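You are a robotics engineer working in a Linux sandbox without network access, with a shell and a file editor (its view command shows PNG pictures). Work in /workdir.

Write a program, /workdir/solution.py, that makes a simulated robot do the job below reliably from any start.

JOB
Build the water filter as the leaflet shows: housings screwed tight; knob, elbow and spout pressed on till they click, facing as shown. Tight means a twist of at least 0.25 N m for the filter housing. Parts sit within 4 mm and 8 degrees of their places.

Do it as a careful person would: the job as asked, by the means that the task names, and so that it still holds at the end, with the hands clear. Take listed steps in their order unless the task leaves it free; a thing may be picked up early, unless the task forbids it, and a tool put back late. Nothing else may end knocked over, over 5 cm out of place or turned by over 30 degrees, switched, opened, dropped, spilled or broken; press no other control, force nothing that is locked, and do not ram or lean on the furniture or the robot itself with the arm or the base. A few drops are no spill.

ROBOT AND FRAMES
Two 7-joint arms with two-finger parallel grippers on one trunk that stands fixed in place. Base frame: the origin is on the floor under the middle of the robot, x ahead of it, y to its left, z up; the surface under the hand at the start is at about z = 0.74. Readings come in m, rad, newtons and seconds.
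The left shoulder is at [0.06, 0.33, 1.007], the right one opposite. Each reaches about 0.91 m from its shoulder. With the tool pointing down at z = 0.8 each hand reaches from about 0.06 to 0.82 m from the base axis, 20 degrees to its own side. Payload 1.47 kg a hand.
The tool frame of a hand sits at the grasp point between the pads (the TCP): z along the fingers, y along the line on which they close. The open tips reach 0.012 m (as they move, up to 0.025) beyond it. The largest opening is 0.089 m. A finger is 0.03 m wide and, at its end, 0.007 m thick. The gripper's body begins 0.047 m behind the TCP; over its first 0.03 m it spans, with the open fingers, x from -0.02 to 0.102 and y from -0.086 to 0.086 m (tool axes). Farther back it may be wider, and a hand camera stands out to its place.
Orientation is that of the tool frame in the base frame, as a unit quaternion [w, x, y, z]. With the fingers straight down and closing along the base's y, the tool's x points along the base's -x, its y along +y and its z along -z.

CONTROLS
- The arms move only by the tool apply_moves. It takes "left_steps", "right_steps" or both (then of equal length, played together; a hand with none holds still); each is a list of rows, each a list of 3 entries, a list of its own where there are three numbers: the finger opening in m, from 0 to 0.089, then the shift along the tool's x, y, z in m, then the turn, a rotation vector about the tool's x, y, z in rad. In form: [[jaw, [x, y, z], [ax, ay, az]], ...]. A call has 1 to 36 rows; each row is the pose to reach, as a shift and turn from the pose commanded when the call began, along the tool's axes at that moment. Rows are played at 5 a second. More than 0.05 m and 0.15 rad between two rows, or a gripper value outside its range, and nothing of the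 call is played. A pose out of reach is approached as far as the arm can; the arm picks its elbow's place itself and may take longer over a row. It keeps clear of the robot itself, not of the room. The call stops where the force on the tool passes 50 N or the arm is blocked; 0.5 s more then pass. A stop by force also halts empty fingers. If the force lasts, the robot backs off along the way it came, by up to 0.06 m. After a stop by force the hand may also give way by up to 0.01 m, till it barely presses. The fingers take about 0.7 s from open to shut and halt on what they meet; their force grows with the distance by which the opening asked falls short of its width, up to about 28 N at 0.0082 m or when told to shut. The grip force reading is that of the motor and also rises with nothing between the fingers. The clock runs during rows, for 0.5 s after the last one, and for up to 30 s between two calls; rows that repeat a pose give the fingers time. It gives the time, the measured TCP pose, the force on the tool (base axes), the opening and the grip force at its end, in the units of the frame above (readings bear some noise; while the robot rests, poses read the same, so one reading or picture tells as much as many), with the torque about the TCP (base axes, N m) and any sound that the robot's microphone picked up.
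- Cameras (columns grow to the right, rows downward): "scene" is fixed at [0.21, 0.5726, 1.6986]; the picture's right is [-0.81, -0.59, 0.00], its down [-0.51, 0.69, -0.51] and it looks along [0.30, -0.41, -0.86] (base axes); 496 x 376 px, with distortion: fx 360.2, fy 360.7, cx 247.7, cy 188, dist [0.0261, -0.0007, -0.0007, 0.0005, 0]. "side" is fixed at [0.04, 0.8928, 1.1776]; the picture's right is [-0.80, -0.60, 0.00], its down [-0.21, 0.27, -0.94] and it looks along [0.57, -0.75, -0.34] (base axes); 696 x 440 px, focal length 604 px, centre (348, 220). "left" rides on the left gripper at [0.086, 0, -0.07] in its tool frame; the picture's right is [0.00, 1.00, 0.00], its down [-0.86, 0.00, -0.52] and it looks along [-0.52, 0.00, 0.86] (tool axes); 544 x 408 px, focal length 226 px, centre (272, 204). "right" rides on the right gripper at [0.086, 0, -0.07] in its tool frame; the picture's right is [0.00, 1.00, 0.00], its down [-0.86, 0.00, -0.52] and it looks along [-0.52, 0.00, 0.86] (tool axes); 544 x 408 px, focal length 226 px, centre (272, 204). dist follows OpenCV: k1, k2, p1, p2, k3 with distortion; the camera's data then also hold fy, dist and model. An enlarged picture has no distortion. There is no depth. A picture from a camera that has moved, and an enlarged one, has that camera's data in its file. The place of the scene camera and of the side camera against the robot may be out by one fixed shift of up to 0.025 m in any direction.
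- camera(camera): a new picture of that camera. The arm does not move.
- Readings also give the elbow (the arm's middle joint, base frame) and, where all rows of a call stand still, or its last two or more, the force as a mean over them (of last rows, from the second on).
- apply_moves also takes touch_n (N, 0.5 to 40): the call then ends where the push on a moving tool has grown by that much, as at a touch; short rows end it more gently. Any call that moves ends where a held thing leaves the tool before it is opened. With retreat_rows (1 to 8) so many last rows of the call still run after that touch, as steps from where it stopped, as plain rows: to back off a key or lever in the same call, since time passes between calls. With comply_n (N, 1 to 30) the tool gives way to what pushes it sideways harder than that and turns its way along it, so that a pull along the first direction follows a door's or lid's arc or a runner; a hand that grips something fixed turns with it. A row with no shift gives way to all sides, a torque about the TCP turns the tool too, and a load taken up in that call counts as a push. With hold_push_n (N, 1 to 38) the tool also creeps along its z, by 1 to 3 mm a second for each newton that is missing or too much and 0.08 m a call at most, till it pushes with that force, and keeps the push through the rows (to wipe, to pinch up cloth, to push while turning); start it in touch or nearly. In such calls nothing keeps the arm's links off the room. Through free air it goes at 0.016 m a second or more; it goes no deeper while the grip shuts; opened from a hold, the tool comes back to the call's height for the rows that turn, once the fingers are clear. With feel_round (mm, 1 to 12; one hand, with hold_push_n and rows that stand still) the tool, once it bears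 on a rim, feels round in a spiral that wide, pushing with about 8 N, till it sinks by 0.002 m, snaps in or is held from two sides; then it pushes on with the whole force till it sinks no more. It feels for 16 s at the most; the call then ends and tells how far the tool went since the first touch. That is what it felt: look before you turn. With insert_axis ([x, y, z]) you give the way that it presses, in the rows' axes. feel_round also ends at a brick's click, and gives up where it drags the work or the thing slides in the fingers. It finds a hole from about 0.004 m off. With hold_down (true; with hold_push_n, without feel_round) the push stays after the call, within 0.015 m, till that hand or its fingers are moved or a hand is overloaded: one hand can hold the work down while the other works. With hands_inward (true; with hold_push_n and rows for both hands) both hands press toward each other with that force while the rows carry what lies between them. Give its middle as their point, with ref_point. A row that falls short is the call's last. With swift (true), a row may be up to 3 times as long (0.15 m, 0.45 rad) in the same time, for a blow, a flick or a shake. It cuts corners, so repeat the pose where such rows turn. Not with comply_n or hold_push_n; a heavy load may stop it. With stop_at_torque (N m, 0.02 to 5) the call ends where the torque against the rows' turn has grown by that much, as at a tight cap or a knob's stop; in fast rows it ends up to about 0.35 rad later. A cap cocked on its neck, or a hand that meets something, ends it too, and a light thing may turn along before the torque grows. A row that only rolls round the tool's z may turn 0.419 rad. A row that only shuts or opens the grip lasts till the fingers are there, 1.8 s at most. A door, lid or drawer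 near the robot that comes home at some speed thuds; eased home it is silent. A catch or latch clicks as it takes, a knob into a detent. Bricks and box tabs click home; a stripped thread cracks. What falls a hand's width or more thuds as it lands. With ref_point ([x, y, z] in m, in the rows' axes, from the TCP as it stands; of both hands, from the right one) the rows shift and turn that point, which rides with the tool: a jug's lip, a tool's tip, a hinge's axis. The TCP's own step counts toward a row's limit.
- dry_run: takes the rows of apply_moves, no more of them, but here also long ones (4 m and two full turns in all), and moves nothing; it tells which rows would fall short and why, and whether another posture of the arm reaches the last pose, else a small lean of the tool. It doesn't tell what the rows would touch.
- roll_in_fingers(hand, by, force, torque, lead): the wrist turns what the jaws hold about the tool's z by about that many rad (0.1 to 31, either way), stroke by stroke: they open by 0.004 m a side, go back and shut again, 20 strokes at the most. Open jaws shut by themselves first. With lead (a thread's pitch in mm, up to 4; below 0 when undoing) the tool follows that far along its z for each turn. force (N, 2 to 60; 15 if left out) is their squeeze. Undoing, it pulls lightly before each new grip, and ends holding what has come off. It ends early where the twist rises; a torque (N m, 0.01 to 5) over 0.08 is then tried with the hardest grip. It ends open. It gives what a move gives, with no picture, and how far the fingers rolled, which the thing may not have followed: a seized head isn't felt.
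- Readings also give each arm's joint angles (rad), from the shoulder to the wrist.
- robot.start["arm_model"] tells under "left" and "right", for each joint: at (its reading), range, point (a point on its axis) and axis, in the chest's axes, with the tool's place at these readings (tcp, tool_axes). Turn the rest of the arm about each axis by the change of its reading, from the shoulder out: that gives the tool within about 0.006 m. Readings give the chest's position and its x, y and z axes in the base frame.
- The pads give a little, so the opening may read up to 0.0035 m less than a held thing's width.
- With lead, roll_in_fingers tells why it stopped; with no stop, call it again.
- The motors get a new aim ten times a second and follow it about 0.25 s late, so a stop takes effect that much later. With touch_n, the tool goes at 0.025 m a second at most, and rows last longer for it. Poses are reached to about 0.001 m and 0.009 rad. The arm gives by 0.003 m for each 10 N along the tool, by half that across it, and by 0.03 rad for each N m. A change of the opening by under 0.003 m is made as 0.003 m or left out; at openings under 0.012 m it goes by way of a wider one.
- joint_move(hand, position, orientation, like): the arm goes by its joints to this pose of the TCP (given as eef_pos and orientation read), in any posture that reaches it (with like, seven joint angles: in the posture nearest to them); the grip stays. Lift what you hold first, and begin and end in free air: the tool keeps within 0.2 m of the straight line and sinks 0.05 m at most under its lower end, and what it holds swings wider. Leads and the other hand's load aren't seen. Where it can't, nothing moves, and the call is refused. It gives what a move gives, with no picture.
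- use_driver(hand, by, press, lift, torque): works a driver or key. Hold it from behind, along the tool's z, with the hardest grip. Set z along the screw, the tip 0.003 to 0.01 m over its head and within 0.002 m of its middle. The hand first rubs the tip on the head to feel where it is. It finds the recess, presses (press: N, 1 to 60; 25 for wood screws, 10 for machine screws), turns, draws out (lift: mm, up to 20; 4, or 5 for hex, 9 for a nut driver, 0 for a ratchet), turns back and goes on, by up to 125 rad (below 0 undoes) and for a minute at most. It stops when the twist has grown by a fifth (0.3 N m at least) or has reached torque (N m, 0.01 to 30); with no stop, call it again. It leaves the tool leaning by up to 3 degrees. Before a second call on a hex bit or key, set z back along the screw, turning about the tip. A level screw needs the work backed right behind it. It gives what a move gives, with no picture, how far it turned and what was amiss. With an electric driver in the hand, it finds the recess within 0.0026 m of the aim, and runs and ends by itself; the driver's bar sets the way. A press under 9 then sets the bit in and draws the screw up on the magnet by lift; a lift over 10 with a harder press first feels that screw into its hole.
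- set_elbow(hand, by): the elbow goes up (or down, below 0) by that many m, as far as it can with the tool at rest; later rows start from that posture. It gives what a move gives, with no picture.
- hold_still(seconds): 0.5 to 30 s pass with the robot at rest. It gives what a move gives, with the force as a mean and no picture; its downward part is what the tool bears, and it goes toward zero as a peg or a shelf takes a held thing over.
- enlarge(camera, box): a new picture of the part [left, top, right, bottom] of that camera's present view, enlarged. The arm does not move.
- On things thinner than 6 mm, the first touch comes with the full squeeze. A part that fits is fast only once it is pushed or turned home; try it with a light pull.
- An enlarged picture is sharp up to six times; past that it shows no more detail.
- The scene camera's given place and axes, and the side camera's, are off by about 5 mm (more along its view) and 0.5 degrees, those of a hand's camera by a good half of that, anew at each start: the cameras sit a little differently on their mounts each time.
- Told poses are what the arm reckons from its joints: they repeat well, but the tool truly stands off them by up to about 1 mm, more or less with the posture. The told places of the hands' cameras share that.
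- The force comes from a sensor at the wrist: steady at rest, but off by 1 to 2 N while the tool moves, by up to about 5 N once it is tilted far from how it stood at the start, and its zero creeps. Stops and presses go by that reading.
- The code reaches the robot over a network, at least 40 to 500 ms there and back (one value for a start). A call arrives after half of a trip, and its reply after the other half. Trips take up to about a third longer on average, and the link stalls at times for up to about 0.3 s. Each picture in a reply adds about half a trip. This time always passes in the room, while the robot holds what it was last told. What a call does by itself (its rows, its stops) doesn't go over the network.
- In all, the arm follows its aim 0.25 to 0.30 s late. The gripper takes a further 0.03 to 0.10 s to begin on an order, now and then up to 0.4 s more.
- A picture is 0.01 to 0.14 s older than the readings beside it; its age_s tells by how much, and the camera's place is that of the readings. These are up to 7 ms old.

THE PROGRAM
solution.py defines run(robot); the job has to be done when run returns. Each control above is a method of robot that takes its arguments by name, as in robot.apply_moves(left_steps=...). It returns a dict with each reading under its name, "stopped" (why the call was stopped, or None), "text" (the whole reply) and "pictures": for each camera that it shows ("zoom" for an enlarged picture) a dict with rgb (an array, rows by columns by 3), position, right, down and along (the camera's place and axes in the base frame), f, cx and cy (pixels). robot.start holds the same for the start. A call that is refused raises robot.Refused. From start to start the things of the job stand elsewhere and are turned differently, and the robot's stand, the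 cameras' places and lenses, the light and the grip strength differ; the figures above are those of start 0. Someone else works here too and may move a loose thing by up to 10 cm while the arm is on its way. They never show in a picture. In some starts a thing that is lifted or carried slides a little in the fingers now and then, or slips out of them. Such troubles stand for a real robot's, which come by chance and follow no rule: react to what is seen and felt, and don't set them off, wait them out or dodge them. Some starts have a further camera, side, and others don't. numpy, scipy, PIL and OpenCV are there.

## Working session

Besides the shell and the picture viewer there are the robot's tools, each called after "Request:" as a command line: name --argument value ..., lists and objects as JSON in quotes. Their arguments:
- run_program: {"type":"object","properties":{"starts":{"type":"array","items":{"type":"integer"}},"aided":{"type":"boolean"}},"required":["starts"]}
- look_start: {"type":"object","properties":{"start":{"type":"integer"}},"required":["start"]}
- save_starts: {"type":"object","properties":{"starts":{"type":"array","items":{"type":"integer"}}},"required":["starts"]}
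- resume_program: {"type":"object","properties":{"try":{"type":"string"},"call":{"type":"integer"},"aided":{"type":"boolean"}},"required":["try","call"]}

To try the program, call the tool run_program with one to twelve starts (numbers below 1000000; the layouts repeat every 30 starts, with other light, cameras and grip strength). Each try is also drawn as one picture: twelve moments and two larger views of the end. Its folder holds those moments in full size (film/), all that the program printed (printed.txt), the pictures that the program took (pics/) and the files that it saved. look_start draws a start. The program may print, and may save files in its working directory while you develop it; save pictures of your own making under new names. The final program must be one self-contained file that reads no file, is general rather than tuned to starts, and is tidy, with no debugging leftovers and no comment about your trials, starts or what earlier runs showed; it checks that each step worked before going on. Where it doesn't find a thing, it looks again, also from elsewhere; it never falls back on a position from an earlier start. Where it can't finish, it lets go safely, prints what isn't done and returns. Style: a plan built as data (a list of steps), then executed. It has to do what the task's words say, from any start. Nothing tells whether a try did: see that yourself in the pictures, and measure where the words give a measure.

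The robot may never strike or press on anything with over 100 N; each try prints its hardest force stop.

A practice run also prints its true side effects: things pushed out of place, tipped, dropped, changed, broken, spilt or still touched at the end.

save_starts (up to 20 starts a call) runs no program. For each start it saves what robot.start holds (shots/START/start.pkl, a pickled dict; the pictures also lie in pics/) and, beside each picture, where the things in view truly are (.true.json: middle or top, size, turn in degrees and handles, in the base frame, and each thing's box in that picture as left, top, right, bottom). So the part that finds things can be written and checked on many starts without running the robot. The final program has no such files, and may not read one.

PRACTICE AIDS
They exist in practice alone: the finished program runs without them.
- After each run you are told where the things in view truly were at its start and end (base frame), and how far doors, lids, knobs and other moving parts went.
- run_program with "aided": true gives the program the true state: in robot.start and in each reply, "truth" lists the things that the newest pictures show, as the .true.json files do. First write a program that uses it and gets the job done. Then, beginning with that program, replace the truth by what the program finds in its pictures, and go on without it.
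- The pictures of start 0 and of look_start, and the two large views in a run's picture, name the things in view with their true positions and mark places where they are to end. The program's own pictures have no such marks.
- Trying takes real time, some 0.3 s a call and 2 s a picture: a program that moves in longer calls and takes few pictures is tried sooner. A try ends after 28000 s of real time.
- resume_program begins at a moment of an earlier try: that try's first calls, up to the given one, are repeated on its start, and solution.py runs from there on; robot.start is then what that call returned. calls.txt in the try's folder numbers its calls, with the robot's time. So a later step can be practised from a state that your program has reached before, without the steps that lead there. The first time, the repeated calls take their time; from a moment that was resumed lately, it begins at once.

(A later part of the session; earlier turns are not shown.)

Request:
run_program --starts '[0,3,1,5,6,12]' --aided true

```text
start 0: the program ran to its end; ended at 143 s after 77 calls; force stops 0; side effects: wf board is still touched; wf ring2 is still touched; picture: runs/013_start0/film.png
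truly, at the start (base frame, m): sealing ring middle [0.717, 0.11, 0.762], turned -94.0 degrees; white cartridge middle [0.474, 0.524, 0.777], turned 176.0 degrees; end plug middle [0.429, 0.314, 0.749], turned 124.0 degrees; sealing ring middle [0.711, 0.025, 0.762], turned -94.0 degrees; black cartridge middle [0.638, 0.265, 0.777], turned -27.0 degrees; end plug middle [0.43, 0.169, 0.749], turned 24.0 degrees; sealing ring middle [0.705, -0.06, 0.762], turned -94.0 degrees; blue cartridge middle [0.56, 0.388, 0.777], turned 143.0 degrees; end plug middle [0.752, 0.371, 0.749], turned -52.0 degrees; drip cup middle [0.831, 0.449, 0.75], turned 58.0 degrees; drip grate middle [0.601, 0.532, 0.747], turned 105.0 degrees; filter housing middle [0.525, -0.185, 0.789], turned -90.0 degrees; filter housing middle [0.351, -0.035, 0.767], turned 85.0 degrees; filter housing middle [0.329, -0.185, 0.767], turned -130.0 degrees; tap knob middle [0.765, -0.244, 0.749], turned 132.0 degrees; inlet elbow middle [0.449, -0.351, 0.748], turned -37.0 degrees
truly, at the end (base frame, m): sealing ring middle [0.59, 0.171, 0.774], turned 63.0 degrees; white cartridge middle [0.474, 0.524, 0.777], turned 176.0 degrees; end plug middle [0.429, 0.314, 0.749], turned 124.0 degrees; sealing ring middle [0.714, 0.029, 0.762], turned -93.0 degrees; black cartridge middle [0.638, 0.265, 0.777], turned -27.0 degrees; end plug middle [0.43, 0.169, 0.749], turned 24.0 degrees; sealing ring middle [0.709, -0.049, 0.764], turned -76.0 degrees; blue cartridge middle [0.56, 0.388, 0.777], turned 143.0 degrees; end plug middle [0.752, 0.371, 0.749], turned -52.0 degrees; drip cup middle [0.831, 0.449, 0.75], turned 58.0 degrees; drip grate middle [0.601, 0.532, 0.747], turned 105.0 degrees; filter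 housing middle [0.525, -0.185, 0.789], turned -90.0 degrees; filter housing middle [0.351, -0.035, 0.767], turned 85.0 degrees; filter housing middle [0.329, -0.185, 0.767], turned -130.0 degrees; tap knob middle [0.765, -0.244, 0.749], turned 132.0 degrees; inlet elbow middle [0.449, -0.351, 0.748], turned -37.0 degrees
start 0 /workdir/runs/013_start0
missing []
Traceback (most recent call last):
  File "solution.py", line 1404, in run
    try: f()
         ~^^
  File "solution.py", line 1383, in ring
    h,T=bring(RING,on(at,18),0.03,0.003)
        ~~~~~^^^^^^^^^^^^^^^^^^^^^^^^^^^
  File "solution.py", line 1380, in bring
    m=plan(kind,seat,mate,**k); rel=inverse(mate.pose)@m.goal; W.take(m); T=W.aim(m.hand,mate,rel,hover); m.hand.go_exactly(raised(T,entry)); return m.hand,T
                                                               ~~~~~~^^^
  File "solution.py", line 1335, in new
    return show(old, self, *a, **k)
  File "solution.py", line 1355, in _take
    log('TAKE', describe(move), move.thing.middle); return old(self, move)
                                                           ~~~^^^^^^^^^^^^
  File "solution.py", line 1274, in take
    raise Trouble(f"the fingers did not close on the {thing.kind.name}")
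<run_path>.Trouble: the fingers did not close on the sealing ring

start 3: the program crashed; ended at 91 s after 40 calls; force stops 0; side effects: none; picture: runs/013_start3/film.png
truly, at the start (base frame, m): sealing ring middle [0.709, 0.132, 0.762], turned -88.0 degrees; white cartridge middle [0.538, 0.283, 0.777], turned 51.0 degrees; end plug middle [0.59, 0.4, 0.749], turned 114.0 degrees; sealing ring middle [0.712, 0.047, 0.762], turned -88.0 degrees; black cartridge middle [0.839, 0.448, 0.777], turned 147.0 degrees; end plug middle [0.477, 0.38, 0.749], turned -17.0 degrees; sealing ring middle [0.714, -0.038, 0.762], turned -88.0 degrees; blue cartridge middle [0.426, 0.031, 0.777], turned 86.0 degrees; end plug middle [0.548, 0.495, 0.749], turned -10.0 degrees; drip cup middle [0.699, 0.261, 0.75], turned 117.0 degrees; drip grate middle [0.703, 0.43, 0.747], turned -165.0 degrees; filter housing middle [0.463, -0.312, 0.767], turned 2.0 degrees; filter housing middle [0.461, -0.22, 0.767], turned -14.0 degrees; filter housing middle [0.624, -0.438, 0.767], turned 58.0 degrees; tap knob middle [0.335, -0.007, 0.749], turned 137.0 degrees; inlet elbow middle [0.692, -0.421, 0.748], turned 47.0 degrees
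truly, at the end (base frame, m): sealing ring middle [0.709, 0.132, 0.762], turned -88.0 degrees; white cartridge middle [0.538, 0.283, 0.777], turned 51.0 degrees; end plug middle [0.59, 0.4, 0.749], turned 114.0 degrees; sealing ring middle [0.712, 0.047, 0.762], turned -88.0 degrees; black cartridge middle [0.839, 0.448, 0.777], turned 147.0 degrees; end plug middle [0.477, 0.38, 0.749], turned -17.0 degrees; sealing ring middle [0.714, -0.038, 0.762], turned -88.0 degrees; blue cartridge middle [0.426, 0.031, 0.777], turned 86.0 degrees; end plug middle [0.548, 0.495, 0.749], turned -10.0 degrees; drip cup middle [0.699, 0.261, 0.75], turned 117.0 degrees; drip grate middle [0.703, 0.43, 0.747], turned -165.0 degrees; filter housing middle [0.463, -0.312, 0.767], turned 2.0 degrees; filter housing middle [0.461, -0.22, 0.767], turned -14.0 degrees; filter housing middle [0.624, -0.438, 0.767], turned 58.0 degrees; tap knob middle [0.335, -0.007, 0.749], turned 137.0 degrees; inlet elbow middle [0.692, -0.421, 0.748], turned 47.0 degrees
start 3 /workdir/runs/013_start3
missing ['base', 'sealing ring', 'white cartridge']
Traceback (most recent call last):
  File "solution.py", line 1372, in run
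    W=Worker(robot); print('missing',W.survey()); S=W.scene; base=S.every(BASE)[0]
                                                                  ~~~~~~~~~~~~~^^^
IndexError: list index out of range

start 1: the program ran to its end; ended at 314 s after 174 calls; force stops 2, the hardest at 53 N; side effects: none; picture: runs/013_start1/film.png
truly, at the start (base frame, m): sealing ring middle [0.743, 0.065, 0.762], turned -91.0 degrees; white cartridge middle [0.347, 0.234, 0.777], turned -57.0 degrees; end plug middle [0.693, 0.209, 0.749], turned -163.0 degrees; sealing ring middle [0.742, -0.02, 0.762], turned -91.0 degrees; black cartridge middle [0.752, 0.295, 0.777], turned -139.0 degrees; end plug middle [0.633, 0.396, 0.749], turned -72.0 degrees; sealing ring middle [0.742, -0.105, 0.762], turned -91.0 degrees; blue cartridge middle [0.453, 0.379, 0.777], turned 69.0 degrees; end plug middle [0.608, 0.204, 0.749], turned 66.0 degrees; drip cup middle [0.534, 0.303, 0.75], turned -17.0 degrees; drip grate middle [0.526, 0.2, 0.747], turned -97.0 degrees; filter housing middle [0.551, -0.514, 0.767], turned 179.0 degrees; filter housing middle [0.304, -0.363, 0.767], turned -90.0 degrees; filter housing middle [0.418, -0.343, 0.767], turned -81.0 degrees; tap knob middle [0.712, -0.227, 0.749], turned 21.0 degrees; inlet elbow middle [0.426, -0.076, 0.748], turned -66.0 degrees
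truly, at the end (base frame, m): sealing ring middle [0.743, 0.065, 0.762], turned -91.0 degrees; white cartridge middle [0.347, 0.234, 0.777], turned -57.0 degrees; end plug middle [0.693, 0.209, 0.749], turned -163.0 degrees; sealing ring middle [0.742, -0.02, 0.762], turned -91.0 degrees; black cartridge middle [0.752, 0.295, 0.777], turned -139.0 degrees; end plug middle [0.633, 0.396, 0.749], turned -72.0 degrees; sealing ring middle [0.742, -0.105, 0.762], turned -91.0 degrees; blue cartridge middle [0.453, 0.379, 0.777], turned 69.0 degrees; end plug middle [0.608, 0.204, 0.749], turned 66.0 degrees; drip cup middle [0.534, 0.303, 0.75], turned -17.0 degrees; drip grate middle [0.526, 0.2, 0.747], turned -97.0 degrees; filter housing middle [0.551, -0.514, 0.767], turned 179.0 degrees; filter housing middle [0.304, -0.363, 0.767], turned -90.0 degrees; filter housing middle [0.418, -0.343, 0.767], turned -81.0 degrees; tap knob middle [0.519, -0.1, 0.786], turned 156.0 degrees; inlet elbow middle [0.52, 0.095, 0.795], turned -90.0 degrees
start 1 /workdir/runs/013_start1
missing []

start 5: the program ran to its end; ended at 131 s after 71 calls; force stops 0; side effects: none; picture: runs/013_start5/film.png
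truly, at the start (base frame, m): sealing ring middle [0.702, 0.243, 0.762], turned -88.0 degrees; white cartridge middle [0.583, 0.525, 0.777], turned -120.0 degrees; end plug middle [0.62, 0.354, 0.749], turned -96.0 degrees; sealing ring middle [0.705, 0.158, 0.762], turned -88.0 degrees; black cartridge middle [0.556, 0.383, 0.777], turned -89.0 degrees; end plug middle [0.517, 0.45, 0.749], turned 178.0 degrees; sealing ring middle [0.709, 0.073, 0.762], turned -88.0 degrees; blue cartridge middle [0.819, 0.44, 0.777], turned -66.0 degrees; end plug middle [0.413, 0.238, 0.749], turned 82.0 degrees; drip cup middle [0.702, 0.403, 0.75], turned 106.0 degrees; drip grate middle [0.467, 0.371, 0.747], turned -21.0 degrees; filter housing middle [0.548, -0.166, 0.767], turned -30.0 degrees; filter housing middle [0.335, -0.146, 0.767], turned -48.0 degrees; filter housing middle [0.531, -0.331, 0.767], turned 148.0 degrees; tap knob middle [0.815, -0.172, 0.749], turned 48.0 degrees; inlet elbow middle [0.412, -0.325, 0.748], turned 47.0 degrees
truly, at the end (base frame, m): sealing ring middle [0.702, 0.243, 0.762], turned -88.0 degrees; white cartridge middle [0.583, 0.525, 0.777], turned -120.0 degrees; end plug middle [0.62, 0.354, 0.749], turned -96.0 degrees; sealing ring middle [0.705, 0.158, 0.762], turned -88.0 degrees; black cartridge middle [0.556, 0.383, 0.777], turned -89.0 degrees; end plug middle [0.517, 0.45, 0.749], turned 178.0 degrees; sealing ring middle [0.709, 0.073, 0.762], turned -88.0 degrees; blue cartridge middle [0.819, 0.44, 0.777], turned -66.0 degrees; end plug middle [0.413, 0.238, 0.749], turned 82.0 degrees; drip cup middle [0.702, 0.403, 0.75], turned 106.0 degrees; drip grate middle [0.467, 0.371, 0.747], turned -21.0 degrees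; filter housing middle [0.548, -0.166, 0.767], turned -30.0 degrees; filter housing middle [0.335, -0.146, 0.767], turned -48.0 degrees; filter housing middle [0.531, -0.331, 0.767], turned 148.0 degrees; tap knob middle [0.815, -0.172, 0.749], turned 48.0 degrees; inlet elbow middle [0.526, 0.093, 0.78], turned 55.0 degrees
start 5 /workdir/runs/013_start5
missing []
Traceback (most recent call last):
  File "solution.py", line 1404, in run
    try: f()
         ~^^
  File "solution.py", line 1402, in elbow
    press(*bring(ELBOW,on(INLET,1),0.04,0.019))
           ~~~~~^^^^^^^^^^^^^^^^^^^^^^^^^^^^^^
  File "solution.py", line 1380, in bring
    m=plan(kind,seat,mate,**k); rel=inverse(mate.pose)@m.goal; W.take(m); T=W.aim(m.hand,mate,rel,hover); m.hand.go_exactly(raised(T,entry)); return m.hand,T
                                                               ~~~~~~^^^
  File "solution.py", line 1335, in new
    return show(old, self, *a, **k)
  File "solution.py", line 1355, in _take
    log('TAKE', describe(move), move.thing.middle); return old(self, move)
                                                           ~~~^^^^^^^^^^^^
  File "solution.py", line 1265, in take
    raise Trouble(f"the {thing.kind.name} is not where it was")
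<run_path>.Trouble: the inlet elbow is not where it was

start 6: the program ran to its end; ended at 191 s after 124 calls; force stops 1, the hardest at 50 N; side effects: none; picture: runs/013_start6/film.png
truly, at the start (base frame, m): sealing ring middle [0.721, 0.033, 0.762], turned -94.0 degrees; white cartridge middle [0.774, 0.197, 0.777], turned 152.0 degrees; end plug middle [0.387, 0.382, 0.749], turned -176.0 degrees; sealing ring middle [0.715, -0.052, 0.762], turned -94.0 degrees; black cartridge middle [0.636, 0.197, 0.777], turned -84.0 degrees; end plug middle [0.426, 0.089, 0.749], turned -163.0 degrees; sealing ring middle [0.709, -0.137, 0.762], turned -94.0 degrees; blue cartridge middle [0.56, 0.28, 0.777], turned 83.0 degrees; end plug middle [0.524, 0.22, 0.749], turned -64.0 degrees; drip cup middle [0.66, 0.317, 0.75], turned 152.0 degrees; drip grate middle [0.416, 0.252, 0.747], turned 106.0 degrees; filter housing middle [0.708, -0.496, 0.767], turned -98.0 degrees; filter housing middle [0.43, -0.032, 0.767], turned 10.0 degrees; filter housing middle [0.493, -0.357, 0.767], turned 110.0 degrees; tap knob middle [0.766, -0.363, 0.749], turned 14.0 degrees; inlet elbow middle [0.453, -0.269, 0.748], turned 85.0 degrees
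truly, at the end (base frame, m): sealing ring middle [0.721, 0.033, 0.762], turned -94.0 degrees; white cartridge middle [0.774, 0.197, 0.777], turned 152.0 degrees; end plug middle [0.387, 0.382, 0.749], turned -176.0 degrees; sealing ring middle [0.715, -0.052, 0.762], turned -94.0 degrees; black cartridge middle [0.636, 0.197, 0.777], turned -84.0 degrees; end plug middle [0.426, 0.089, 0.749], turned -163.0 degrees; sealing ring middle [0.709, -0.137, 0.762], turned -94.0 degrees; blue cartridge middle [0.56, 0.28, 0.777], turned 83.0 degrees; end plug middle [0.524, 0.22, 0.749], turned -64.0 degrees; drip cup middle [0.552, -0.099, 0.792], turned -118.0 degrees; drip grate middle [0.541, -0.099, 0.803], turned -166.0 degrees; filter housing middle [0.708, -0.496, 0.767], turned -98.0 degrees; filter housing middle [0.43, -0.032, 0.767], turned 10.0 degrees; filter housing middle [0.493, -0.357, 0.767], turned 110.0 degrees; tap knob middle [0.766, -0.363, 0.749], turned 14.0 degrees; inlet elbow middle [0.453, -0.269, 0.748], turned 85.0 degrees
start 6 /workdir/runs/013_start6
missing []

start 12: the program ran to its end; ended at 77 s after 46 calls; force stops 0; side effects: none; picture: runs/013_start12/film.png
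truly, at the start (base frame, m): sealing ring middle [0.698, 0.032, 0.762], turned -86.0 degrees; white cartridge middle [0.367, -0.017, 0.777], turned 119.0 degrees; end plug middle [0.843, 0.154, 0.749], turned -108.0 degrees; sealing ring middle [0.703, -0.052, 0.762], turned -86.0 degrees; black cartridge middle [0.374, 0.394, 0.777], turned -13.0 degrees; end plug middle [0.524, 0.388, 0.749], turned -144.0 degrees; sealing ring middle [0.709, -0.137, 0.762], turned -86.0 degrees; blue cartridge middle [0.345, 0.132, 0.777], turned 2.0 degrees; end plug middle [0.548, 0.313, 0.749], turned 169.0 degrees; drip cup middle [0.537, 0.173, 0.75], turned 57.0 degrees; drip grate middle [0.643, 0.278, 0.747], turned 34.0 degrees; filter housing middle [0.388, -0.201, 0.767], turned -168.0 degrees; filter housing middle [0.683, -0.571, 0.767], turned -169.0 degrees; filter housing middle [0.448, -0.313, 0.767], turned 158.0 degrees; tap knob middle [0.491, -0.491, 0.749], turned -13.0 degrees; inlet elbow middle [0.702, -0.457, 0.748], turned 96.0 degrees
truly, at the end (base frame, m): sealing ring middle [0.698, 0.032, 0.762], turned -86.0 degrees; white cartridge middle [0.367, -0.017, 0.777], turned 119.0 degrees; end plug middle [0.843, 0.154, 0.749], turned -108.0 degrees; sealing ring middle [0.703, -0.052, 0.762], turned -86.0 degrees; black cartridge middle [0.374, 0.394, 0.777], turned -13.0 degrees; end plug middle [0.524, 0.388, 0.749], turned -144.0 degrees; sealing ring middle [0.709, -0.137, 0.762], turned -86.0 degrees; blue cartridge middle [0.345, 0.132, 0.777], turned 2.0 degrees; end plug middle [0.548, 0.313, 0.749], turned 169.0 degrees; drip cup middle [0.537, 0.173, 0.75], turned 57.0 degrees; drip grate middle [0.643, 0.278, 0.747], turned 34.0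 degrees; filter housing middle [0.388, -0.201, 0.767], turned -168.0 degrees; filter housing middle [0.683, -0.571, 0.767], turned -169.0 degrees; filter housing middle [0.448, -0.313, 0.767], turned 158.0 degrees; tap knob middle [0.491, -0.491, 0.749], turned -13.0 degrees; inlet elbow middle [0.702, -0.457, 0.748], turned 96.0 degrees
start 12 /workdir/runs/013_start12
missing []
Traceback (most recent call last):
  File "solution.py", line 1404, in run
    try: f()
         ~^^
  File "solution.py", line 1401, in elbow
    drop(*bring(ELBOW,on(INLET,7),0.04,0.013,any_yaw=True))
          ~~~~~^^^^^^^^^^^^^^^^^^^^^^^^^^^^^^^^^^^^^^^^^^^
  File "solution.py", line 1380, in bring
    m=plan(kind,seat,mate,**k); rel=inverse(mate.pose)@m.goal; W.take(m); T=W.aim(m.hand,mate,rel,hover); m.hand.go_exactly(raised(T,entry)); return m.hand,T
  File "solution.py", line 1376, in plan
    return min([m for m in ms if m],key=lambda m:m.cost)
ValueError: min() iterable argument is empty
```

```bash
cd /workdir/runs; cut -c1-230 013_start0/log.txt | tail -52; echo; cut -c1-400 013_start3/log.txt | grep -v '  \.' 
```

```text
[30 48s]   . r [0.4794 0.0307 0.9456] w56.1 F [0.1 0.4 0. ] J7 0.73/1.53
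[32 52s]   . r [ 0.4469 -0.347   0.9416] w56.1 F [0.1 0.2 0.2] J7 -0.72/0.00
[33 52s] calibrated right 0.7277279682584301 [0.5903 0.085  0.7395] [-1.7 -0.   2.5] [ 3.4  4.3 -0.1]
[34 55s]   . r [ 0.3303 -0.5214  1.0505] w56.1 F [0.1 0.  0. ] J7 -2.06/-1.84
[35 60s]   . l [0.5716 0.0859 0.9489] w56.1 F [0.3 0.  0.3] J7 -2.51/-2.35
[36 62s]   . l [0.5721 0.0848 0.9489] w56.1 F [0.1 0.3 0.4] J7 -2.51/-2.35
[38 65s]   . l [0.5304 0.1405 0.9276] w56.1 F [0.2 0.1 0. ] J7 -1.28/-0.74
[39 66s]   . l [0.5304 0.1405 0.9278] w56.1 F [0.  0.2 0.1] J7 -1.28/-0.74
[41 70s]   . l [0.4834 0.0927 0.9489] w56.1 F [ 0.3 -0.1  0.5] J7 1.73/1.48
[42 71s]   . l [0.4837 0.093  0.9487] w56.1 F [0.5 0.1 0.2] J7 1.73/1.47
[44 73s]   . l [0.4458 0.3479 0.9416] w56.1 F [0.1 0.4 0.6] J7 0.27/-0.01
[45 73s] calibrated left 0.6895102139805322 [0.5899 0.0835 0.7399] [ 2.3  1.2 -6.4] [-2.   0.2  0.1]
[45 73s] claim sealing r 0.69 [ 0.705 -0.06   0.762] z1.0 | sealing r 0.67 [0.717 0.108 0.762] z1.0 | sealing r 0.67 [0.711 0.024 0.762] z1.0 LEFT []
[45 73s] claim leaflet 0.54 [0.875 0.02  0.87 ] z1.0 | leaflet 0.41 [ 0.877 -0.037  0.87 ] z1.0 | leaflet 0.38 [0.874 0.063 0.87 ] z1.0 LEFT []
[45 73s] claim spout 0.59 [ 0.592 -0.27   0.831] z1.0 LEFT []
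[45 73s] claim inlet elb 0.84 [ 0.45  -0.351  0.748] z0.0 | end plug 0.84 [0.43  0.168 0.749] z1.0 | tap knob 0.80 [ 0.766 -0.244  0.75 ] z1.0 | end plug 0.79 [0.752 0.37  0.749] z1.0 | end plug 0.77 [0.43  0.314 0.749] z1.0 | blu
[45 73s] TAKE sealing ring l c1.2 g0.0 w10 p0 [yaw59 lean0>yaw-135 lean0] [0.7168 0.1082 0.762 ]
[46 94s]   . l [0.6989 0.1213 0.8553] w21.9 F [0.5 0.1 0.3] J7 -1.85/-1.78
[47 94s] sight v19 sealing ring score 0.66 moved [-0.2  0.2  0. ] [0. 0. 0.]
[48 95s]   . l [0.6974 0.1191 0.8539] w21.9 F [0.4 0.1 0.5] J7 -1.84/-1.77
[49 99s]   . l [0.6964 0.1191 0.7839] w21.9 F [ 0.4 -0.2  1.5] J7 -1.86/-1.78
[50 100s]   . l [0.6969 0.1197 0.7836] w21.9 F [0.  0.1 2.2] J7 -1.85/-1.77
[51 100s]   . l [0.697  0.1197 0.7836] w21.9 F [0.  0.5 1.7] J7 -1.85/-1.77
[52 101s]   . l [0.6968 0.1198 0.7822] w21.9 F [0.3 0.3 0. ] J7 -1.86/-1.78
[53 102s]   . l [0.6971 0.1197 0.7835] w21.9 F [0.2 0.3 0.3] J7 -1.86/-1.78
[54 103s]   . l [0.6974 0.1197 0.7852] w10.5 F [0.1 0.2 3.1] J7 -1.86/-1.78
[55 105s]   . l [0.6961 0.12   0.8187] w10.5 F [0.3 0.  0.1] J7 -1.87/-1.78
[56 109s]   . l [0.6075 0.1521 0.8452] w10.5 F [ 0.   0.  -0.2] J7 0.76/1.10
[57 110s]   . l [0.6076 0.1519 0.8453] w10.5 F [ 0.2 -0.2 -0.1] J7 0.76/1.10
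[58 110s] held v20 sealing ring support 0.75 moved [0.  0.  0.1] [-0.3 -0.9 -0. ]
[58 110s] sight v20 base score 0.42 moved [-0.1  0.   0. ] [0. 0. 0.]
[59 112s]   . l [0.6054 0.1515 0.8179] w10.5 F [0.3 0.1 0.3] J7 0.75/1.10
[60 113s]   . l [0.6064 0.1524 0.8183] w10.5 F [ 0.1  0.2 -0.1] J7 0.75/1.10
[61 114s]   . l [0.6062 0.1521 0.8172] w10.5 F [ 0.   0.6 -0.1] J7 0.75/1.10
[62 114s]   . l [0.6061 0.1518 0.8179] w10.5 F [0.2 0.  0.1] J7 0.75/1.10
[63 116s]   . l [0.6061 0.1517 0.8131] w10.5 F [0.1 0.1 0.5] J7 0.75/1.10 stopped in row 5 (left hand): the force on the tool changed by as much as was asked; the commanded pose now lies on the row's line, as far along as the tool
[63 116s] ring z 0.016101048609308416 [ 0.0001 -0.0002 -0.0018]
[64 118s]   . l [0.6061 0.1516 0.8132] w15.3 F [ 0.2 -0.2  0.6] J7 0.75/1.10
[65 119s]   . l [0.6056 0.1521 0.8826] w15.3 F [ 0.1 -0.2 -0.1] J7 0.81/1.10
[66 119s] truth [('sealing ring', [0.59, 0.171, 0.774], 0, 63.0), ('sealing ring', [0.71, 0.026, 0.762], 0, -94.0), ('sealing ring', [0.705, -0.059, 0.762], 0, -94.0)] model [0.5901 0.1686 0.7738]
[66 119s] TAKE sealing ring r c1.4 g0.0 w10 p0 [yaw119 lean0>yaw-150 lean0] [ 0.7052 -0.0596  0.762 ]
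[67 125s]   . l [0.3308 0.5199 1.0507] w15.3 F [-0.2  0.2  0. ] J7 -1.12/-1.84
[68 132s]   . r [ 0.6867 -0.0715  0.8513] w21.9 F [ 0.3 -0.4  0.3] J7 1.00/1.44
[69 132s] sight v22 sealing ring score 0.62 moved [-0.3  0.5  0. ] [0. 0. 0.]
[70 133s]   . r [ 0.6845 -0.0705  0.8518] w21.9 F [ 0.4 -0.4 -0.1] J7 0.99/1.44
[71 137s]   . r [ 0.6857 -0.0698  0.7847] w21.9 F [-0.5  0.4  3.6] J7 0.97/1.44
[72 138s]   . r [ 0.6857 -0.0698  0.7847] w21.9 F [0.3 0.6 4.8] J7 0.98/1.44
[73 139s]   . r [ 0.6855 -0.0697  0.7847] w21.9 F [0.5 2.2 5.5] J7 0.98/1.44
[74 140s]   . r [ 0.6856 -0.0699  0.7846] w21.9 F [0.2 1.5 6.9] J7 0.98/1.44
[75 140s]   . r [ 0.6853 -0.07    0.7846] w22.5 F [1.4 2.3 7.8] J7 0.97/1.44
[76 142s]   . r [ 0.6861 -0.071   0.7848] w4.8 F [0.5 0.9 9.6] J7 0.98/1.45
[77 143s]   . r [ 0.6861 -0.0712  0.7853] w21.9 F [ 0.2 -0.2  1.3] J7 0.98/1.44

[22 37s] claim base 0.40 [0.564 0.055 0.764] z1.0 LEFT ['base']
[22 37s] claim base 0.40 [0.564 0.055 0.764] z1.0 LEFT ['base']
[22 37s] claim sealing r 0.46 [ 0.71  -0.041  0.762] z1.0 | sealing r 0.44 [0.707 0.137 0.762] z1.0 LEFT ['sealing ring']
[22 37s] claim leaflet 0.60 [0.87  0.053 0.87 ] z1.0 LEFT []
[22 37s] claim spout 0.51 [ 0.587 -0.277  0.831] z1.0 LEFT []
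[22 37s] claim inlet elb 0.78 [ 0.687 -0.421  0.748] z0.0 | black car 0.76 [0.833 0.453 0.777] z1.0 | filter ho 0.72 [ 0.62  -0.437  0.767] z-0.0 | filter ho 0.71 [ 0.46  -0.312  0.767] z-0.0 | end plug 0.66 [0.478 0.384 0.749] z1.0 | end plug 0.64 [0.545 0.499 0.749] z1.0 | filter ho 0.61 [ 0.458 -0.221  0.767] z-0.0 | end plug 0.60 [0.586 0.405 0.749] z1.0 | drip cup 0.49 [0.697 0.267 0.75 ] z1.
[31 64s] claim base 0.40 [0.564 0.055 0.764] z1.0 LEFT ['base']
[31 64s] claim sealing r 0.40 [0.711 0.054 0.762] z1.0 LEFT ['sealing ring']
[31 64s] claim drip grat 0.74 [0.699 0.264 0.747] z1.0 | blue cart 0.42 [0.426 0.036 0.777] z1.0 | tap knob 0.37 [ 0.338 -0.001  0.75 ] z1.0 LEFT ['white cartridge', 'tap knob']
[40 90s] claim base 0.38 [0.564 0.055 0.764] z1.0 LEFT ['base']
[40 90s] claim sealing r 0.40 [0.711 0.054 0.762] z1.0 LEFT ['sealing ring']
[40 90s] claim tap knob 0.43 [ 0.334 -0.009  0.75 ] z1.0 LEFT ['white cartridge']
```

```bash
cd /workdir/runs; cut -c1-260 013_start1/log.txt | sed -n '40,200p'
```

```text
[50 110s]   . r [ 0.7117 -0.2274  0.8387] w42.0 F [-0.3  0.1 -0.3] J7 1.48/1.98
[51 114s]   . r [ 0.7123 -0.2299  0.7666] w42.0 F [-0.4  0.1 -0.3] J7 1.47/1.98
[52 115s]   . r [ 0.7119 -0.2288  0.7682] w42.0 F [-0.2  0.  -0.4] J7 1.47/1.99
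[53 116s]   . r [ 0.7128 -0.2285  0.7665] w42.0 F [-0.4  0.2 -0.3] J7 1.48/1.99
[54 117s]   . r [ 0.7117 -0.2289  0.7679] w42.0 F [-0.4  0.  -0.1] J7 1.47/1.99
[55 118s]   . r [ 0.7125 -0.2283  0.7675] w42.0 F [-0.5  0.2 -0.4] J7 1.47/1.99
[56 119s]   . r [ 0.7123 -0.2285  0.7666] w27.9 F [-0.3  0.3 -0.5] J7 1.47/1.99
[57 121s]   . r [ 0.7124 -0.2294  0.8019] w27.9 F [-0.3  0.  -0.9] J7 1.48/1.99
[58 126s]   . r [ 0.5189 -0.1007  0.8439] w27.9 F [-0.4  0.3 -0.4] J7 -0.75/-0.06
[59 126s]   . r [ 0.5191 -0.1008  0.8439] w27.9 F [-0.4  0.3 -0.5] J7 -0.75/-0.05
[60 126s] held v20 tap knob support 0.84 moved [-1.1  0.1 -0. ] [ 0.1 -1.9  0. ]
[60 126s] sight v20 base score 0.34 moved [-0.8 -1.   0. ] [0. 0. 0.]
[61 128s]   . r [ 0.5177 -0.1024  0.8178] w27.9 F [-0.4  0.  -0.4] J7 -0.79/-0.07
[62 130s]   . r [ 0.5185 -0.1019  0.8193] w27.9 F [-0.5  0.5 -0.4] J7 -0.79/-0.07
[63 130s]   . r [ 0.5182 -0.1008  0.8182] w27.9 F [ 0.   0.2 -0.3] J7 -0.78/-0.05
[64 132s]   . r [ 0.5183 -0.1019  0.8193] w27.9 F [-0.4  0.2 -0.3] J7 -0.77/-0.05
[65 134s]   . r [ 0.5183 -0.1014  0.8135] w27.9 F [-0.1  0.8  0.2] J7 -0.79/-0.06 stopped in row 6 (right hand): the force on the tool changed by as much as was asked; the commanded pose now lies on the row's line, as far along as the tool got
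[65 134s] touch at [0.0001 0.0004 0.0108]
[66 135s]   . r [ 0.5185 -0.1013  0.8132] w27.9 F [0.5 0.9 2.7] J7 -0.79/-0.06
[66 135s] press [ 0.3047  0.4676 10.5268] [0.5 0.9 2.7]
[67 136s]   . r [ 0.5186 -0.1011  0.813 ] w27.9 F [0.2 0.9 4.8] J7 -0.79/-0.06
[67 136s] press [ 0.4047  0.6676 10.3268] [0.2 0.9 4.8]
[68 138s]   . r [ 0.5193 -0.1004  0.8074] w27.9 F [3.  3.2 0.7] J7 -0.80/-0.07
[68 138s] press [1.1047 1.3676 4.7268] [3.  3.2 0.7]
[69 140s]   . r [ 0.5193 -0.1002  0.8065] w27.9 F [3.  3.3 1.2] J7 -0.80/-0.07
[69 140s] press [1.1047 1.5676 3.8268] [3.  3.3 1.2]
[70 141s]   . r [ 0.5194 -0.1001  0.8048] w27.9 F [3.  3.3 1.2] J7 -0.80/-0.06
[70 141s] press [1.2047 1.6676 2.1268] [3.  3.3 1.2]
[71 142s]   . r [ 0.5194 -0.1001  0.8041] w27.9 F [1.2 3.1 4.9] J7 -0.80/-0.06
[71 142s] press [1.2047 1.6676 1.4268] [1.2 3.1 4.9]
[72 144s]   . r [ 0.5196 -0.1     0.8035] w27.9 F [-1.1  2.8  9.4] J7 -0.80/-0.06
[72 144s] press [1.4047 1.7676 0.8268] [-1.1  2.8  9.4]
[73 146s]   . r [ 0.5194 -0.1001  0.8025] w27.9 F [-3.9  2.2 16.1] J7 -0.80/-0.07 heard: snap
[73 146s] press [ 1.2047  1.6676 -0.1732] [-3.9  2.2 16.1]
[74 148s]   . r [ 0.5199 -0.0999  0.7979] w27.9 F [-3.5  2.3 18.5] J7 -0.80/-0.06
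[74 148s] press [ 1.7047  1.8676 -4.7732] [-3.5  2.3 18.5]
[75 150s]   . r [ 0.5199 -0.0999  0.7979] w27.9 F [-9.7  1.7 31.8] J7 -0.80/-0.06
[75 150s] press [ 1.7047  1.8676 -4.7732] [-9.7  1.7 31.8]
[76 152s]   . r [ 0.52   -0.0999  0.7978] w27.9 F [-2.3 -0.2  3.3] J7 -0.79/-0.06 stopped in row 6 (right hand): the force on the tool passed its limit at 53 N (the readings are from after the stop); the commanded pose is now the measured one
[76 152s] press [ 1.8047  1.8676 -4.8732] [-2.3 -0.2  3.3]
[77 153s]   . r [ 0.5201 -0.0999  0.7978] w27.9 F [-6.1  0.7  8.6] J7 -0.79/-0.06
[77 153s] press [ 1.9047  1.8676 -4.8732] [-6.1  0.7  8.6]
[78 155s]   . r [ 0.5201 -0.0999  0.7978] w27.9 F [-9.4  0.4 16.2] J7 -0.79/-0.06
[78 155s] press [ 1.9047  1.8676 -4.8732] [-9.4  0.4 16.2]
[79 157s]   . r [ 0.5201 -0.0999  0.7978] w27.9 F [-15.2  -0.3  28.3] J7 -0.80/-0.06
[79 157s] press [ 1.9047  1.8676 -4.8732] [-15.2  -0.3  28.3]
[80 159s]   . r [ 0.52   -0.0999  0.7976] w36.9 F [-0.2  0.3  0. ] J7 -0.79/-0.06
[81 161s]   . r [ 0.5207 -0.1005  0.8546] w36.9 F [-0.6  0.6 -0.1] J7 -0.76/-0.06
[82 161s] truth [('tap knob', [0.519, -0.1, 0.786], 0, 156.0)] model [ 0.52   -0.1     0.7807]
[82 161s] TAKE spout r c0.2 g0.0 w9 p-10 [yaw-168 lean9>yaw179 lean10] [ 0.5901 -0.3792  0.831 ]
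[83 164s]   . r [ 0.6266 -0.3711  0.9581] w33.6 F [-0.9  0.3  0.2] J7 -0.74/-0.27
[84 164s] sight v22 spout score 0.65 moved [-0.2  0.2  0. ] [ 0.   0.  -0.1]
[85 167s]   . r [ 0.6267 -0.3722  0.9578] w33.6 F [-0.8  0.2 -0.2] J7 -0.74/-0.28
[86 170s]   . r [ 0.6268 -0.3717  0.8885] w33.6 F [-0.6  0.2  0. ] J7 -0.78/-0.27
[87 171s]   . r [ 0.6269 -0.3708  0.8896] w33.6 F [-0.6  0.4  0. ] J7 -0.77/-0.27
[88 172s]   . r [ 0.6267 -0.3711  0.8894] w33.6 F [-0.5  0.2  0. ] J7 -0.77/-0.26
[89 174s]   . r [ 0.6272 -0.3718  0.888 ] w33.6 F [-0.5  0.3  0.2] J7 -0.77/-0.27
[90 175s]   . r [ 0.6263 -0.371   0.8892] w33.6 F [-0.5  0.1  0.2] J7 -0.78/-0.27
[91 176s]   . r [ 0.6263 -0.3709  0.8892] w9.7 F [-0.6  0.   0. ] J7 -0.78/-0.27
[92 177s]   . r [ 0.6262 -0.3712  0.9243] w9.7 F [-0.5  0.1 -0.9] J7 -0.76/-0.27
[93 179s]   . r [ 0.603  -0.1817  0.9537] w9.7 F [-0.1  0.5 -0.9] J7 -0.26/0.26
[94 180s]   . r [ 0.6026 -0.1817  0.9535] w9.7 F [-0.5  0.2 -0.7] J7 -0.26/0.26
[95 180s] held v23 spout support 0.77 moved [-1.3  0.  -0.5] [-0.1 -0.5  0. ]
[95 180s] sight v23 base score 0.51 moved [2.3 0.7 0. ] [0. 0. 0.]
[96 182s]   . r [ 0.6065 -0.1807  0.9309] w9.7 F [-0.8  0.5 -0.7] J7 -0.26/0.26
[97 183s]   . r [ 0.6054 -0.1811  0.9309] w9.7 F [-0.9  0.3 -0.9] J7 -0.27/0.26
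[98 184s]   . r [ 0.6063 -0.1806  0.9303] w9.7 F [-0.5  0.4 -0.8] J7 -0.27/0.26
[99 185s]   . r [ 0.6056 -0.1809  0.9307] w9.7 F [-0.9  0.3 -0.9] J7 -0.26/0.27
[100 187s]   . r [ 0.6057 -0.1806  0.9248] w9.7 F [-0.6  0.2 -0.5] J7 -0.26/0.27 stopped in row 5 (right hand): the force on the tool changed by as much as was asked; the commanded pose now lies on the row's line, as far along as the tool got
[100 187s] touch at [-0.0003  0.0003  0.012 ]
[101 189s]   . r [ 0.6057 -0.1811  0.9235] w9.7 F [-1.3  0.2 -0.2] J7 -0.26/0.27
[101 189s] press [-0.3204 -0.194  10.6887] [-1.3  0.2 -0.2]
[102 190s]   . r [ 0.6054 -0.1811  0.9231] w9.7 F [-1.6  0.7  1.7] J7 -0.26/0.27
[102 190s] press [-0.6204 -0.194  10.2887] [-1.6  0.7  1.7]
[103 192s]   . r [ 0.6056 -0.1807  0.9198] w9.7 F [-1.9  0.2 -1. ] J7 -0.26/0.27
[103 192s] press [-0.4204  0.206   6.9887] [-1.9  0.2 -1. ]
[104 193s]   . r [ 0.6057 -0.1808  0.9187] w9.7 F [-1.2  0.4 -0.4] J7 -0.26/0.27
[104 193s] press [-0.3204  0.106   5.8887] [-1.2  0.4 -0.4]
[105 194s]   . r [ 0.6057 -0.181   0.9172] w9.7 F [-1.4  1.5 -0.1] J7 -0.26/0.27
[105 194s] press [-0.3204 -0.094   4.3887] [-1.4  1.5 -0.1]
[106 196s]   . r [ 0.6056 -0.1809  0.9162] w9.7 F [-1.3  1.3 -0.2] J7 -0.26/0.27
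[106 196s] press [-0.4204  0.006   3.3887] [-1.3  1.3 -0.2]
[107 197s]   . r [ 0.6062 -0.1808  0.9136] w9.7 F [-1.9  1.1 -0.5] J7 -0.26/0.27
[107 197s] press [0.1796 0.106  0.7887] [-1.9  1.1 -0.5]
[108 199s]   . r [ 0.6061 -0.1808  0.9124] w9.7 F [-1.2  1.1 -0.5] J7 -0.26/0.27
[108 199s] press [ 0.0796  0.106  -0.4113] [-1.2  1.1 -0.5]
[109 200s]   . r [ 0.6059 -0.181   0.9116] w9.7 F [-0.8  0.6  0.4] J7 -0.26/0.27
[109 200s] press [-0.1204 -0.094  -1.2113] [-0.8  0.6  0.4]
[110 202s]   . r [ 0.606  -0.181   0.9115] w9.7 F [-1.6  0.7  3.4] J7 -0.26/0.27
[110 202s] press [-0.0204 -0.094  -1.3113] [-1.6  0.7  3.4]
[111 203s]   . r [ 0.6062 -0.181   0.9115] w9.7 F [-2.2  0.7  6.8] J7 -0.26/0.27
[111 203s] press [ 0.1796 -0.094  -1.3113] [-2.2  0.7  6.8]
[112 205s]   . r [ 0.6072 -0.181   0.9112] w9.7 F [-2.9  1.5 13.2] J7 -0.26/0.27
[112 205s] press [ 1.1796 -0.094  -1.6113] [-2.9  1.5 13.2]
[113 207s]   . r [ 0.6066 -0.1809  0.9103] w9.7 F [-5.5  2.2 19.8] J7 -0.27/0.27 heard: snap
[113 207s] press [ 0.5796  0.006  -2.5113] [-5.5  2.2 19.8]
[114 209s]   . r [ 0.6074 -0.1806  0.9047] w9.7 F [-7.   2.3 23. ] J7 -0.27/0.27
[114 209s] press [ 1.3796  0.306  -8.1113] [-7.   2.3 23. ]
[115 211s]   . r [ 0.6066 -0.1805  0.9044] w18.4 F [-0.5  0.4  0.1] J7 -0.26/0.27
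[116 212s]   . r [ 0.6067 -0.1816  0.9602] w18.4 F [-0.4  0.5 -0.1] J7 -0.23/0.27
[117 212s] truth [] model [ 0.5693 -0.1805  0.847 ]
[117 212s] TAKE inlet elbow l c4.7 g0.2 w40 p-50 [yaw-157 lean39>yaw20 lean49] [ 0.4269 -0.0763  0.7479]
[118 217s]   . r [ 0.3309 -0.5209  1.0513] w18.4 F [-0.6  0.6 -0.2] J7 -2.19/-1.84
[119 222s]   . l [ 0.4132 -0.0781  0.8348] w52.8 F [0.3 0.2 0.1] J7 2.15/1.53
[120 222s] sight v25 inlet elbow score 0.76 moved [-0.7 -0.   0. ] [ 1.  -0.2  0. ]
[121 224s]   . l [ 0.4138 -0.0817  0.8346] w52.8 F [0.5 0.2 0.2] J7 2.15/1.54
[122 228s]   . l [ 0.4146 -0.0821  0.7702] w52.8 F [0.3 0.3 0.1] J7 2.27/1.63
[123 229s]   . l [ 0.4145 -0.0819  0.7694] w52.8 F [0.4 0.1 0.2] J7 2.27/1.63
[124 230s]   . l [ 0.4131 -0.0814  0.7693] w52.8 F [0.4 0.1 0.2] J7 2.27/1.63
[125 231s]   . l [ 0.4146 -0.0818  0.7703] w52.8 F [0.2 0.1 0.2] J7 2.27/1.62
[126 232s]   . l [ 0.4143 -0.0822  0.7702] w52.8 F [0.4 0.  0.2] J7 2.27/1.63
[127 234s]   . l [ 0.4143 -0.0823  0.7705] w39.1 F [0.3 0.3 2.8] J7 2.27/1.63
[128 235s]   . l [ 0.4142 -0.0814  0.8046] w39.1 F [ 0.2  0.2 -0.1] J7 2.20/1.59
[129 240s]   . l [0.4929 0.0469 0.8472] w39.1 F [ 0.7 -0.3  0.3] J7 -0.47/-1.36
[130 242s]   . l [0.504  0.0677 0.8531] w39.1 F [0.3 0.  0.2] J7 -0.86/-1.80
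[131 243s]   . l [0.5039 0.0674 0.8531] w39.1 F [0.4 0.3 0.2] J7 -0.86/-1.79
[132 243s] held v26 inlet elbow support 0.71 moved [-0.3  0.2 -0.3] [-0.1 -1.3 -0.1]
[132 243s] sight v26 base score 0.46 moved [-1.6  0.5  0. ] [0. 0. 0.]
[133 245s]   . l [0.504  0.0673 0.8258] w39.1 F [ 0.5  0.1 -0.2] J7 -0.82/-1.78
[134 246s]   . l [0.5016 0.0679 0.8263] w39.1 F [0.2 0.2 0.2] J7 -0.81/-1.77
[135 247s]   . l [0.5038 0.0668 0.8266] w39.1 F [0.6 0.3 0.2] J7 -0.81/-1.76
[136 248s]   . l [0.5027 0.0683 0.8262] w39.1 F [0.5 0.4 0. ] J7 -0.80/-1.77
[137 250s]   . l [0.5032 0.0682 0.8216] w39.1 F [0.3 0.6 0.5] J7 -0.79/-1.76 stopped in row 5 (left hand): the force on the tool changed by as much as was asked; the commanded pose now lies on the row's line, as far along as the tool got
[137 250s] touch at [0.0002 0.0007 0.0084]
[138 251s]   . l [0.5033 0.0681 0.8216] w49.2 F [0.5 0.4 0.4] J7 -0.79/-1.76
[139 252s]   . l [0.5033 0.0679 0.8919] w49.2 F [0.3 0.2 0.4] J7 -1.01/-1.89
[140 252s] truth [('inlet elbow', [0.524, 0.076, 0.796], 0, 120.0)] model [0.5241 0.076  0.8084]
[140 252s] TAKE inlet elbow r c0.0 g0.0 w19 p0 [yaw119 lean0>yaw-90 lean0] [0.5241 0.076  0.8084]
[141 256s]   . l [0.3282 0.5184 1.0512] w49.2 F [ 0.2 -0.3  0.1] J7 -1.42/-1.83
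[142 262s]   . r [0.5216 0.0844 0.8992] w32.5 F [-0.6 -0.4  0.1] J7 1.20/1.79
[143 262s] sight v28 inlet elbow score 0.47 moved [ 4.8 -6.1  0. ] [-0. -0. -1.]
[144 263s]   . r [0.5238 0.0797 0.8999] w32.5 F [-0.6 -0.1 -0.2] J7 1.19/1.79
[145 267s]   . r [0.5237 0.0782 0.8301] w32.5 F [-0.5  0.1  0.1] J7 1.17/1.79
[146 268s]   . r [0.5234 0.0791 0.8315] w32.5 F [-0.3 -0.1  0.1] J7 1.18/1.79
[147 269s]   . r [0.5243 0.0796 0.8314] w32.5 F [-0.2  0.2  0.1] J7 1.17/1.79
[148 270s]   . r [0.5235 0.0789 0.8302] w32.5 F [-0.3 -0.2 -0.2] J7 1.17/1.79
[149 271s]   . r [0.5233 0.0786 0.8315] w32.5 F [-0.5  0.   0. ] J7 1.17/1.79
[150 272s]   . r [0.523  0.0786 0.8314] w18.8 F [-1.5  0.  -0.1] J7 1.17/1.79
[151 274s]   . r [0.5234 0.079  0.8667] w18.8 F [-0.5  0.1 -0.6] J7 1.18/1.79
[152 278s]   . r [0.5196 0.0839 0.8558] w18.8 F [-0.7  0.4 -0.2] J7 -1.42/-0.83
[153 279s]   . r [0.5196 0.0838 0.856 ] w18.8 F [-0.6  0.1 -0.4] J7 -1.42/-0.83
[154 279s] held v29 inlet elbow support 0.77 moved [-7.7 -0.  11.5] [ 0.  -0.4 -0.1]
[154 279s] sight v29 base score 0.40 moved [1.1 0.3 0. ] [0. 0. 0.]
[155 281s]   . r [0.5199 0.092  0.848 ] w18.8 F [-0.8 -0.2 -0.1] J7 -1.41/-0.82
[156 282s]   . r [0.5201 0.093  0.8471] w18.8 F [-0.6  0.  -0.1] J7 -1.42/-0.83
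[157 283s]   . r [0.5202 0.0916 0.8477] w18.8 F [-0.8  0.3 -0.4] J7 -1.41/-0.82
[158 284s]   . r [0.52   0.0925 0.8477] w18.8 F [-0.6  0.2 -0.4] J7 -1.41/-0.82
[159 287s]   . r [0.5199 0.092  0.8312] w18.8 F [-0.6  0.3  0.4] J7 -1.41/-0.82 stopped in row 10 (right hand): the force on the tool changed by as much as was asked; the commanded pose now lies on the row's line, as far along as the tool got
[159 287s] touch at [-0.0003 -0.0001  0.0028]
[160 288s]   . r [0.5199 0.0922 0.8311] w18.8 F [-1.4 -0.1  2.9] J7 -1.41/-0.82
[160 288s] press [-0.2958  0.0877  2.7278] [-1.4 -0.1  2.9]
[161 290s]   . r [0.52   0.0923 0.831 ] w18.8 F [-2.5 -0.8  6.2] J7 -1.41/-0.82
[161 290s] press [-0.1958  0.1877  2.6278] [-2.5 -0.8  6.2]
[162 291s]   . r [0.52   0.0924 0.8309] w18.8 F [-4.4 -1.5 10.7] J7 -1.41/-0.82
[162 291s] press [-0.1958  0.2877  2.5278] [-4.4 -1.5 10.7]
[163 293s]   . r [0.5196 0.0923 0.8301] w18.8 F [-6.7 -2.4 16.7] J7 -1.41/-0.82 heard: snap
[163 293s] press [-0.5958  0.1877  1.7278] [-6.7 -2.4 16.7]
[164 295s]   . r [0.5196 0.0926 0.8271] w18.8 F [-10.3  -3.1  22.7] J7 -1.41/-0.82
[164 295s] press [-0.5958  0.4877 -1.2722] [-10.3  -3.1  22.7]
[165 297s]   . r [0.5198 0.0939 0.8207] w18.8 F [-9.4 -1.3 24.7] J7 -1.41/-0.82
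[165 297s] press [-0.3958  1.7877 -7.6722] [-9.4 -1.3 24.7]
```

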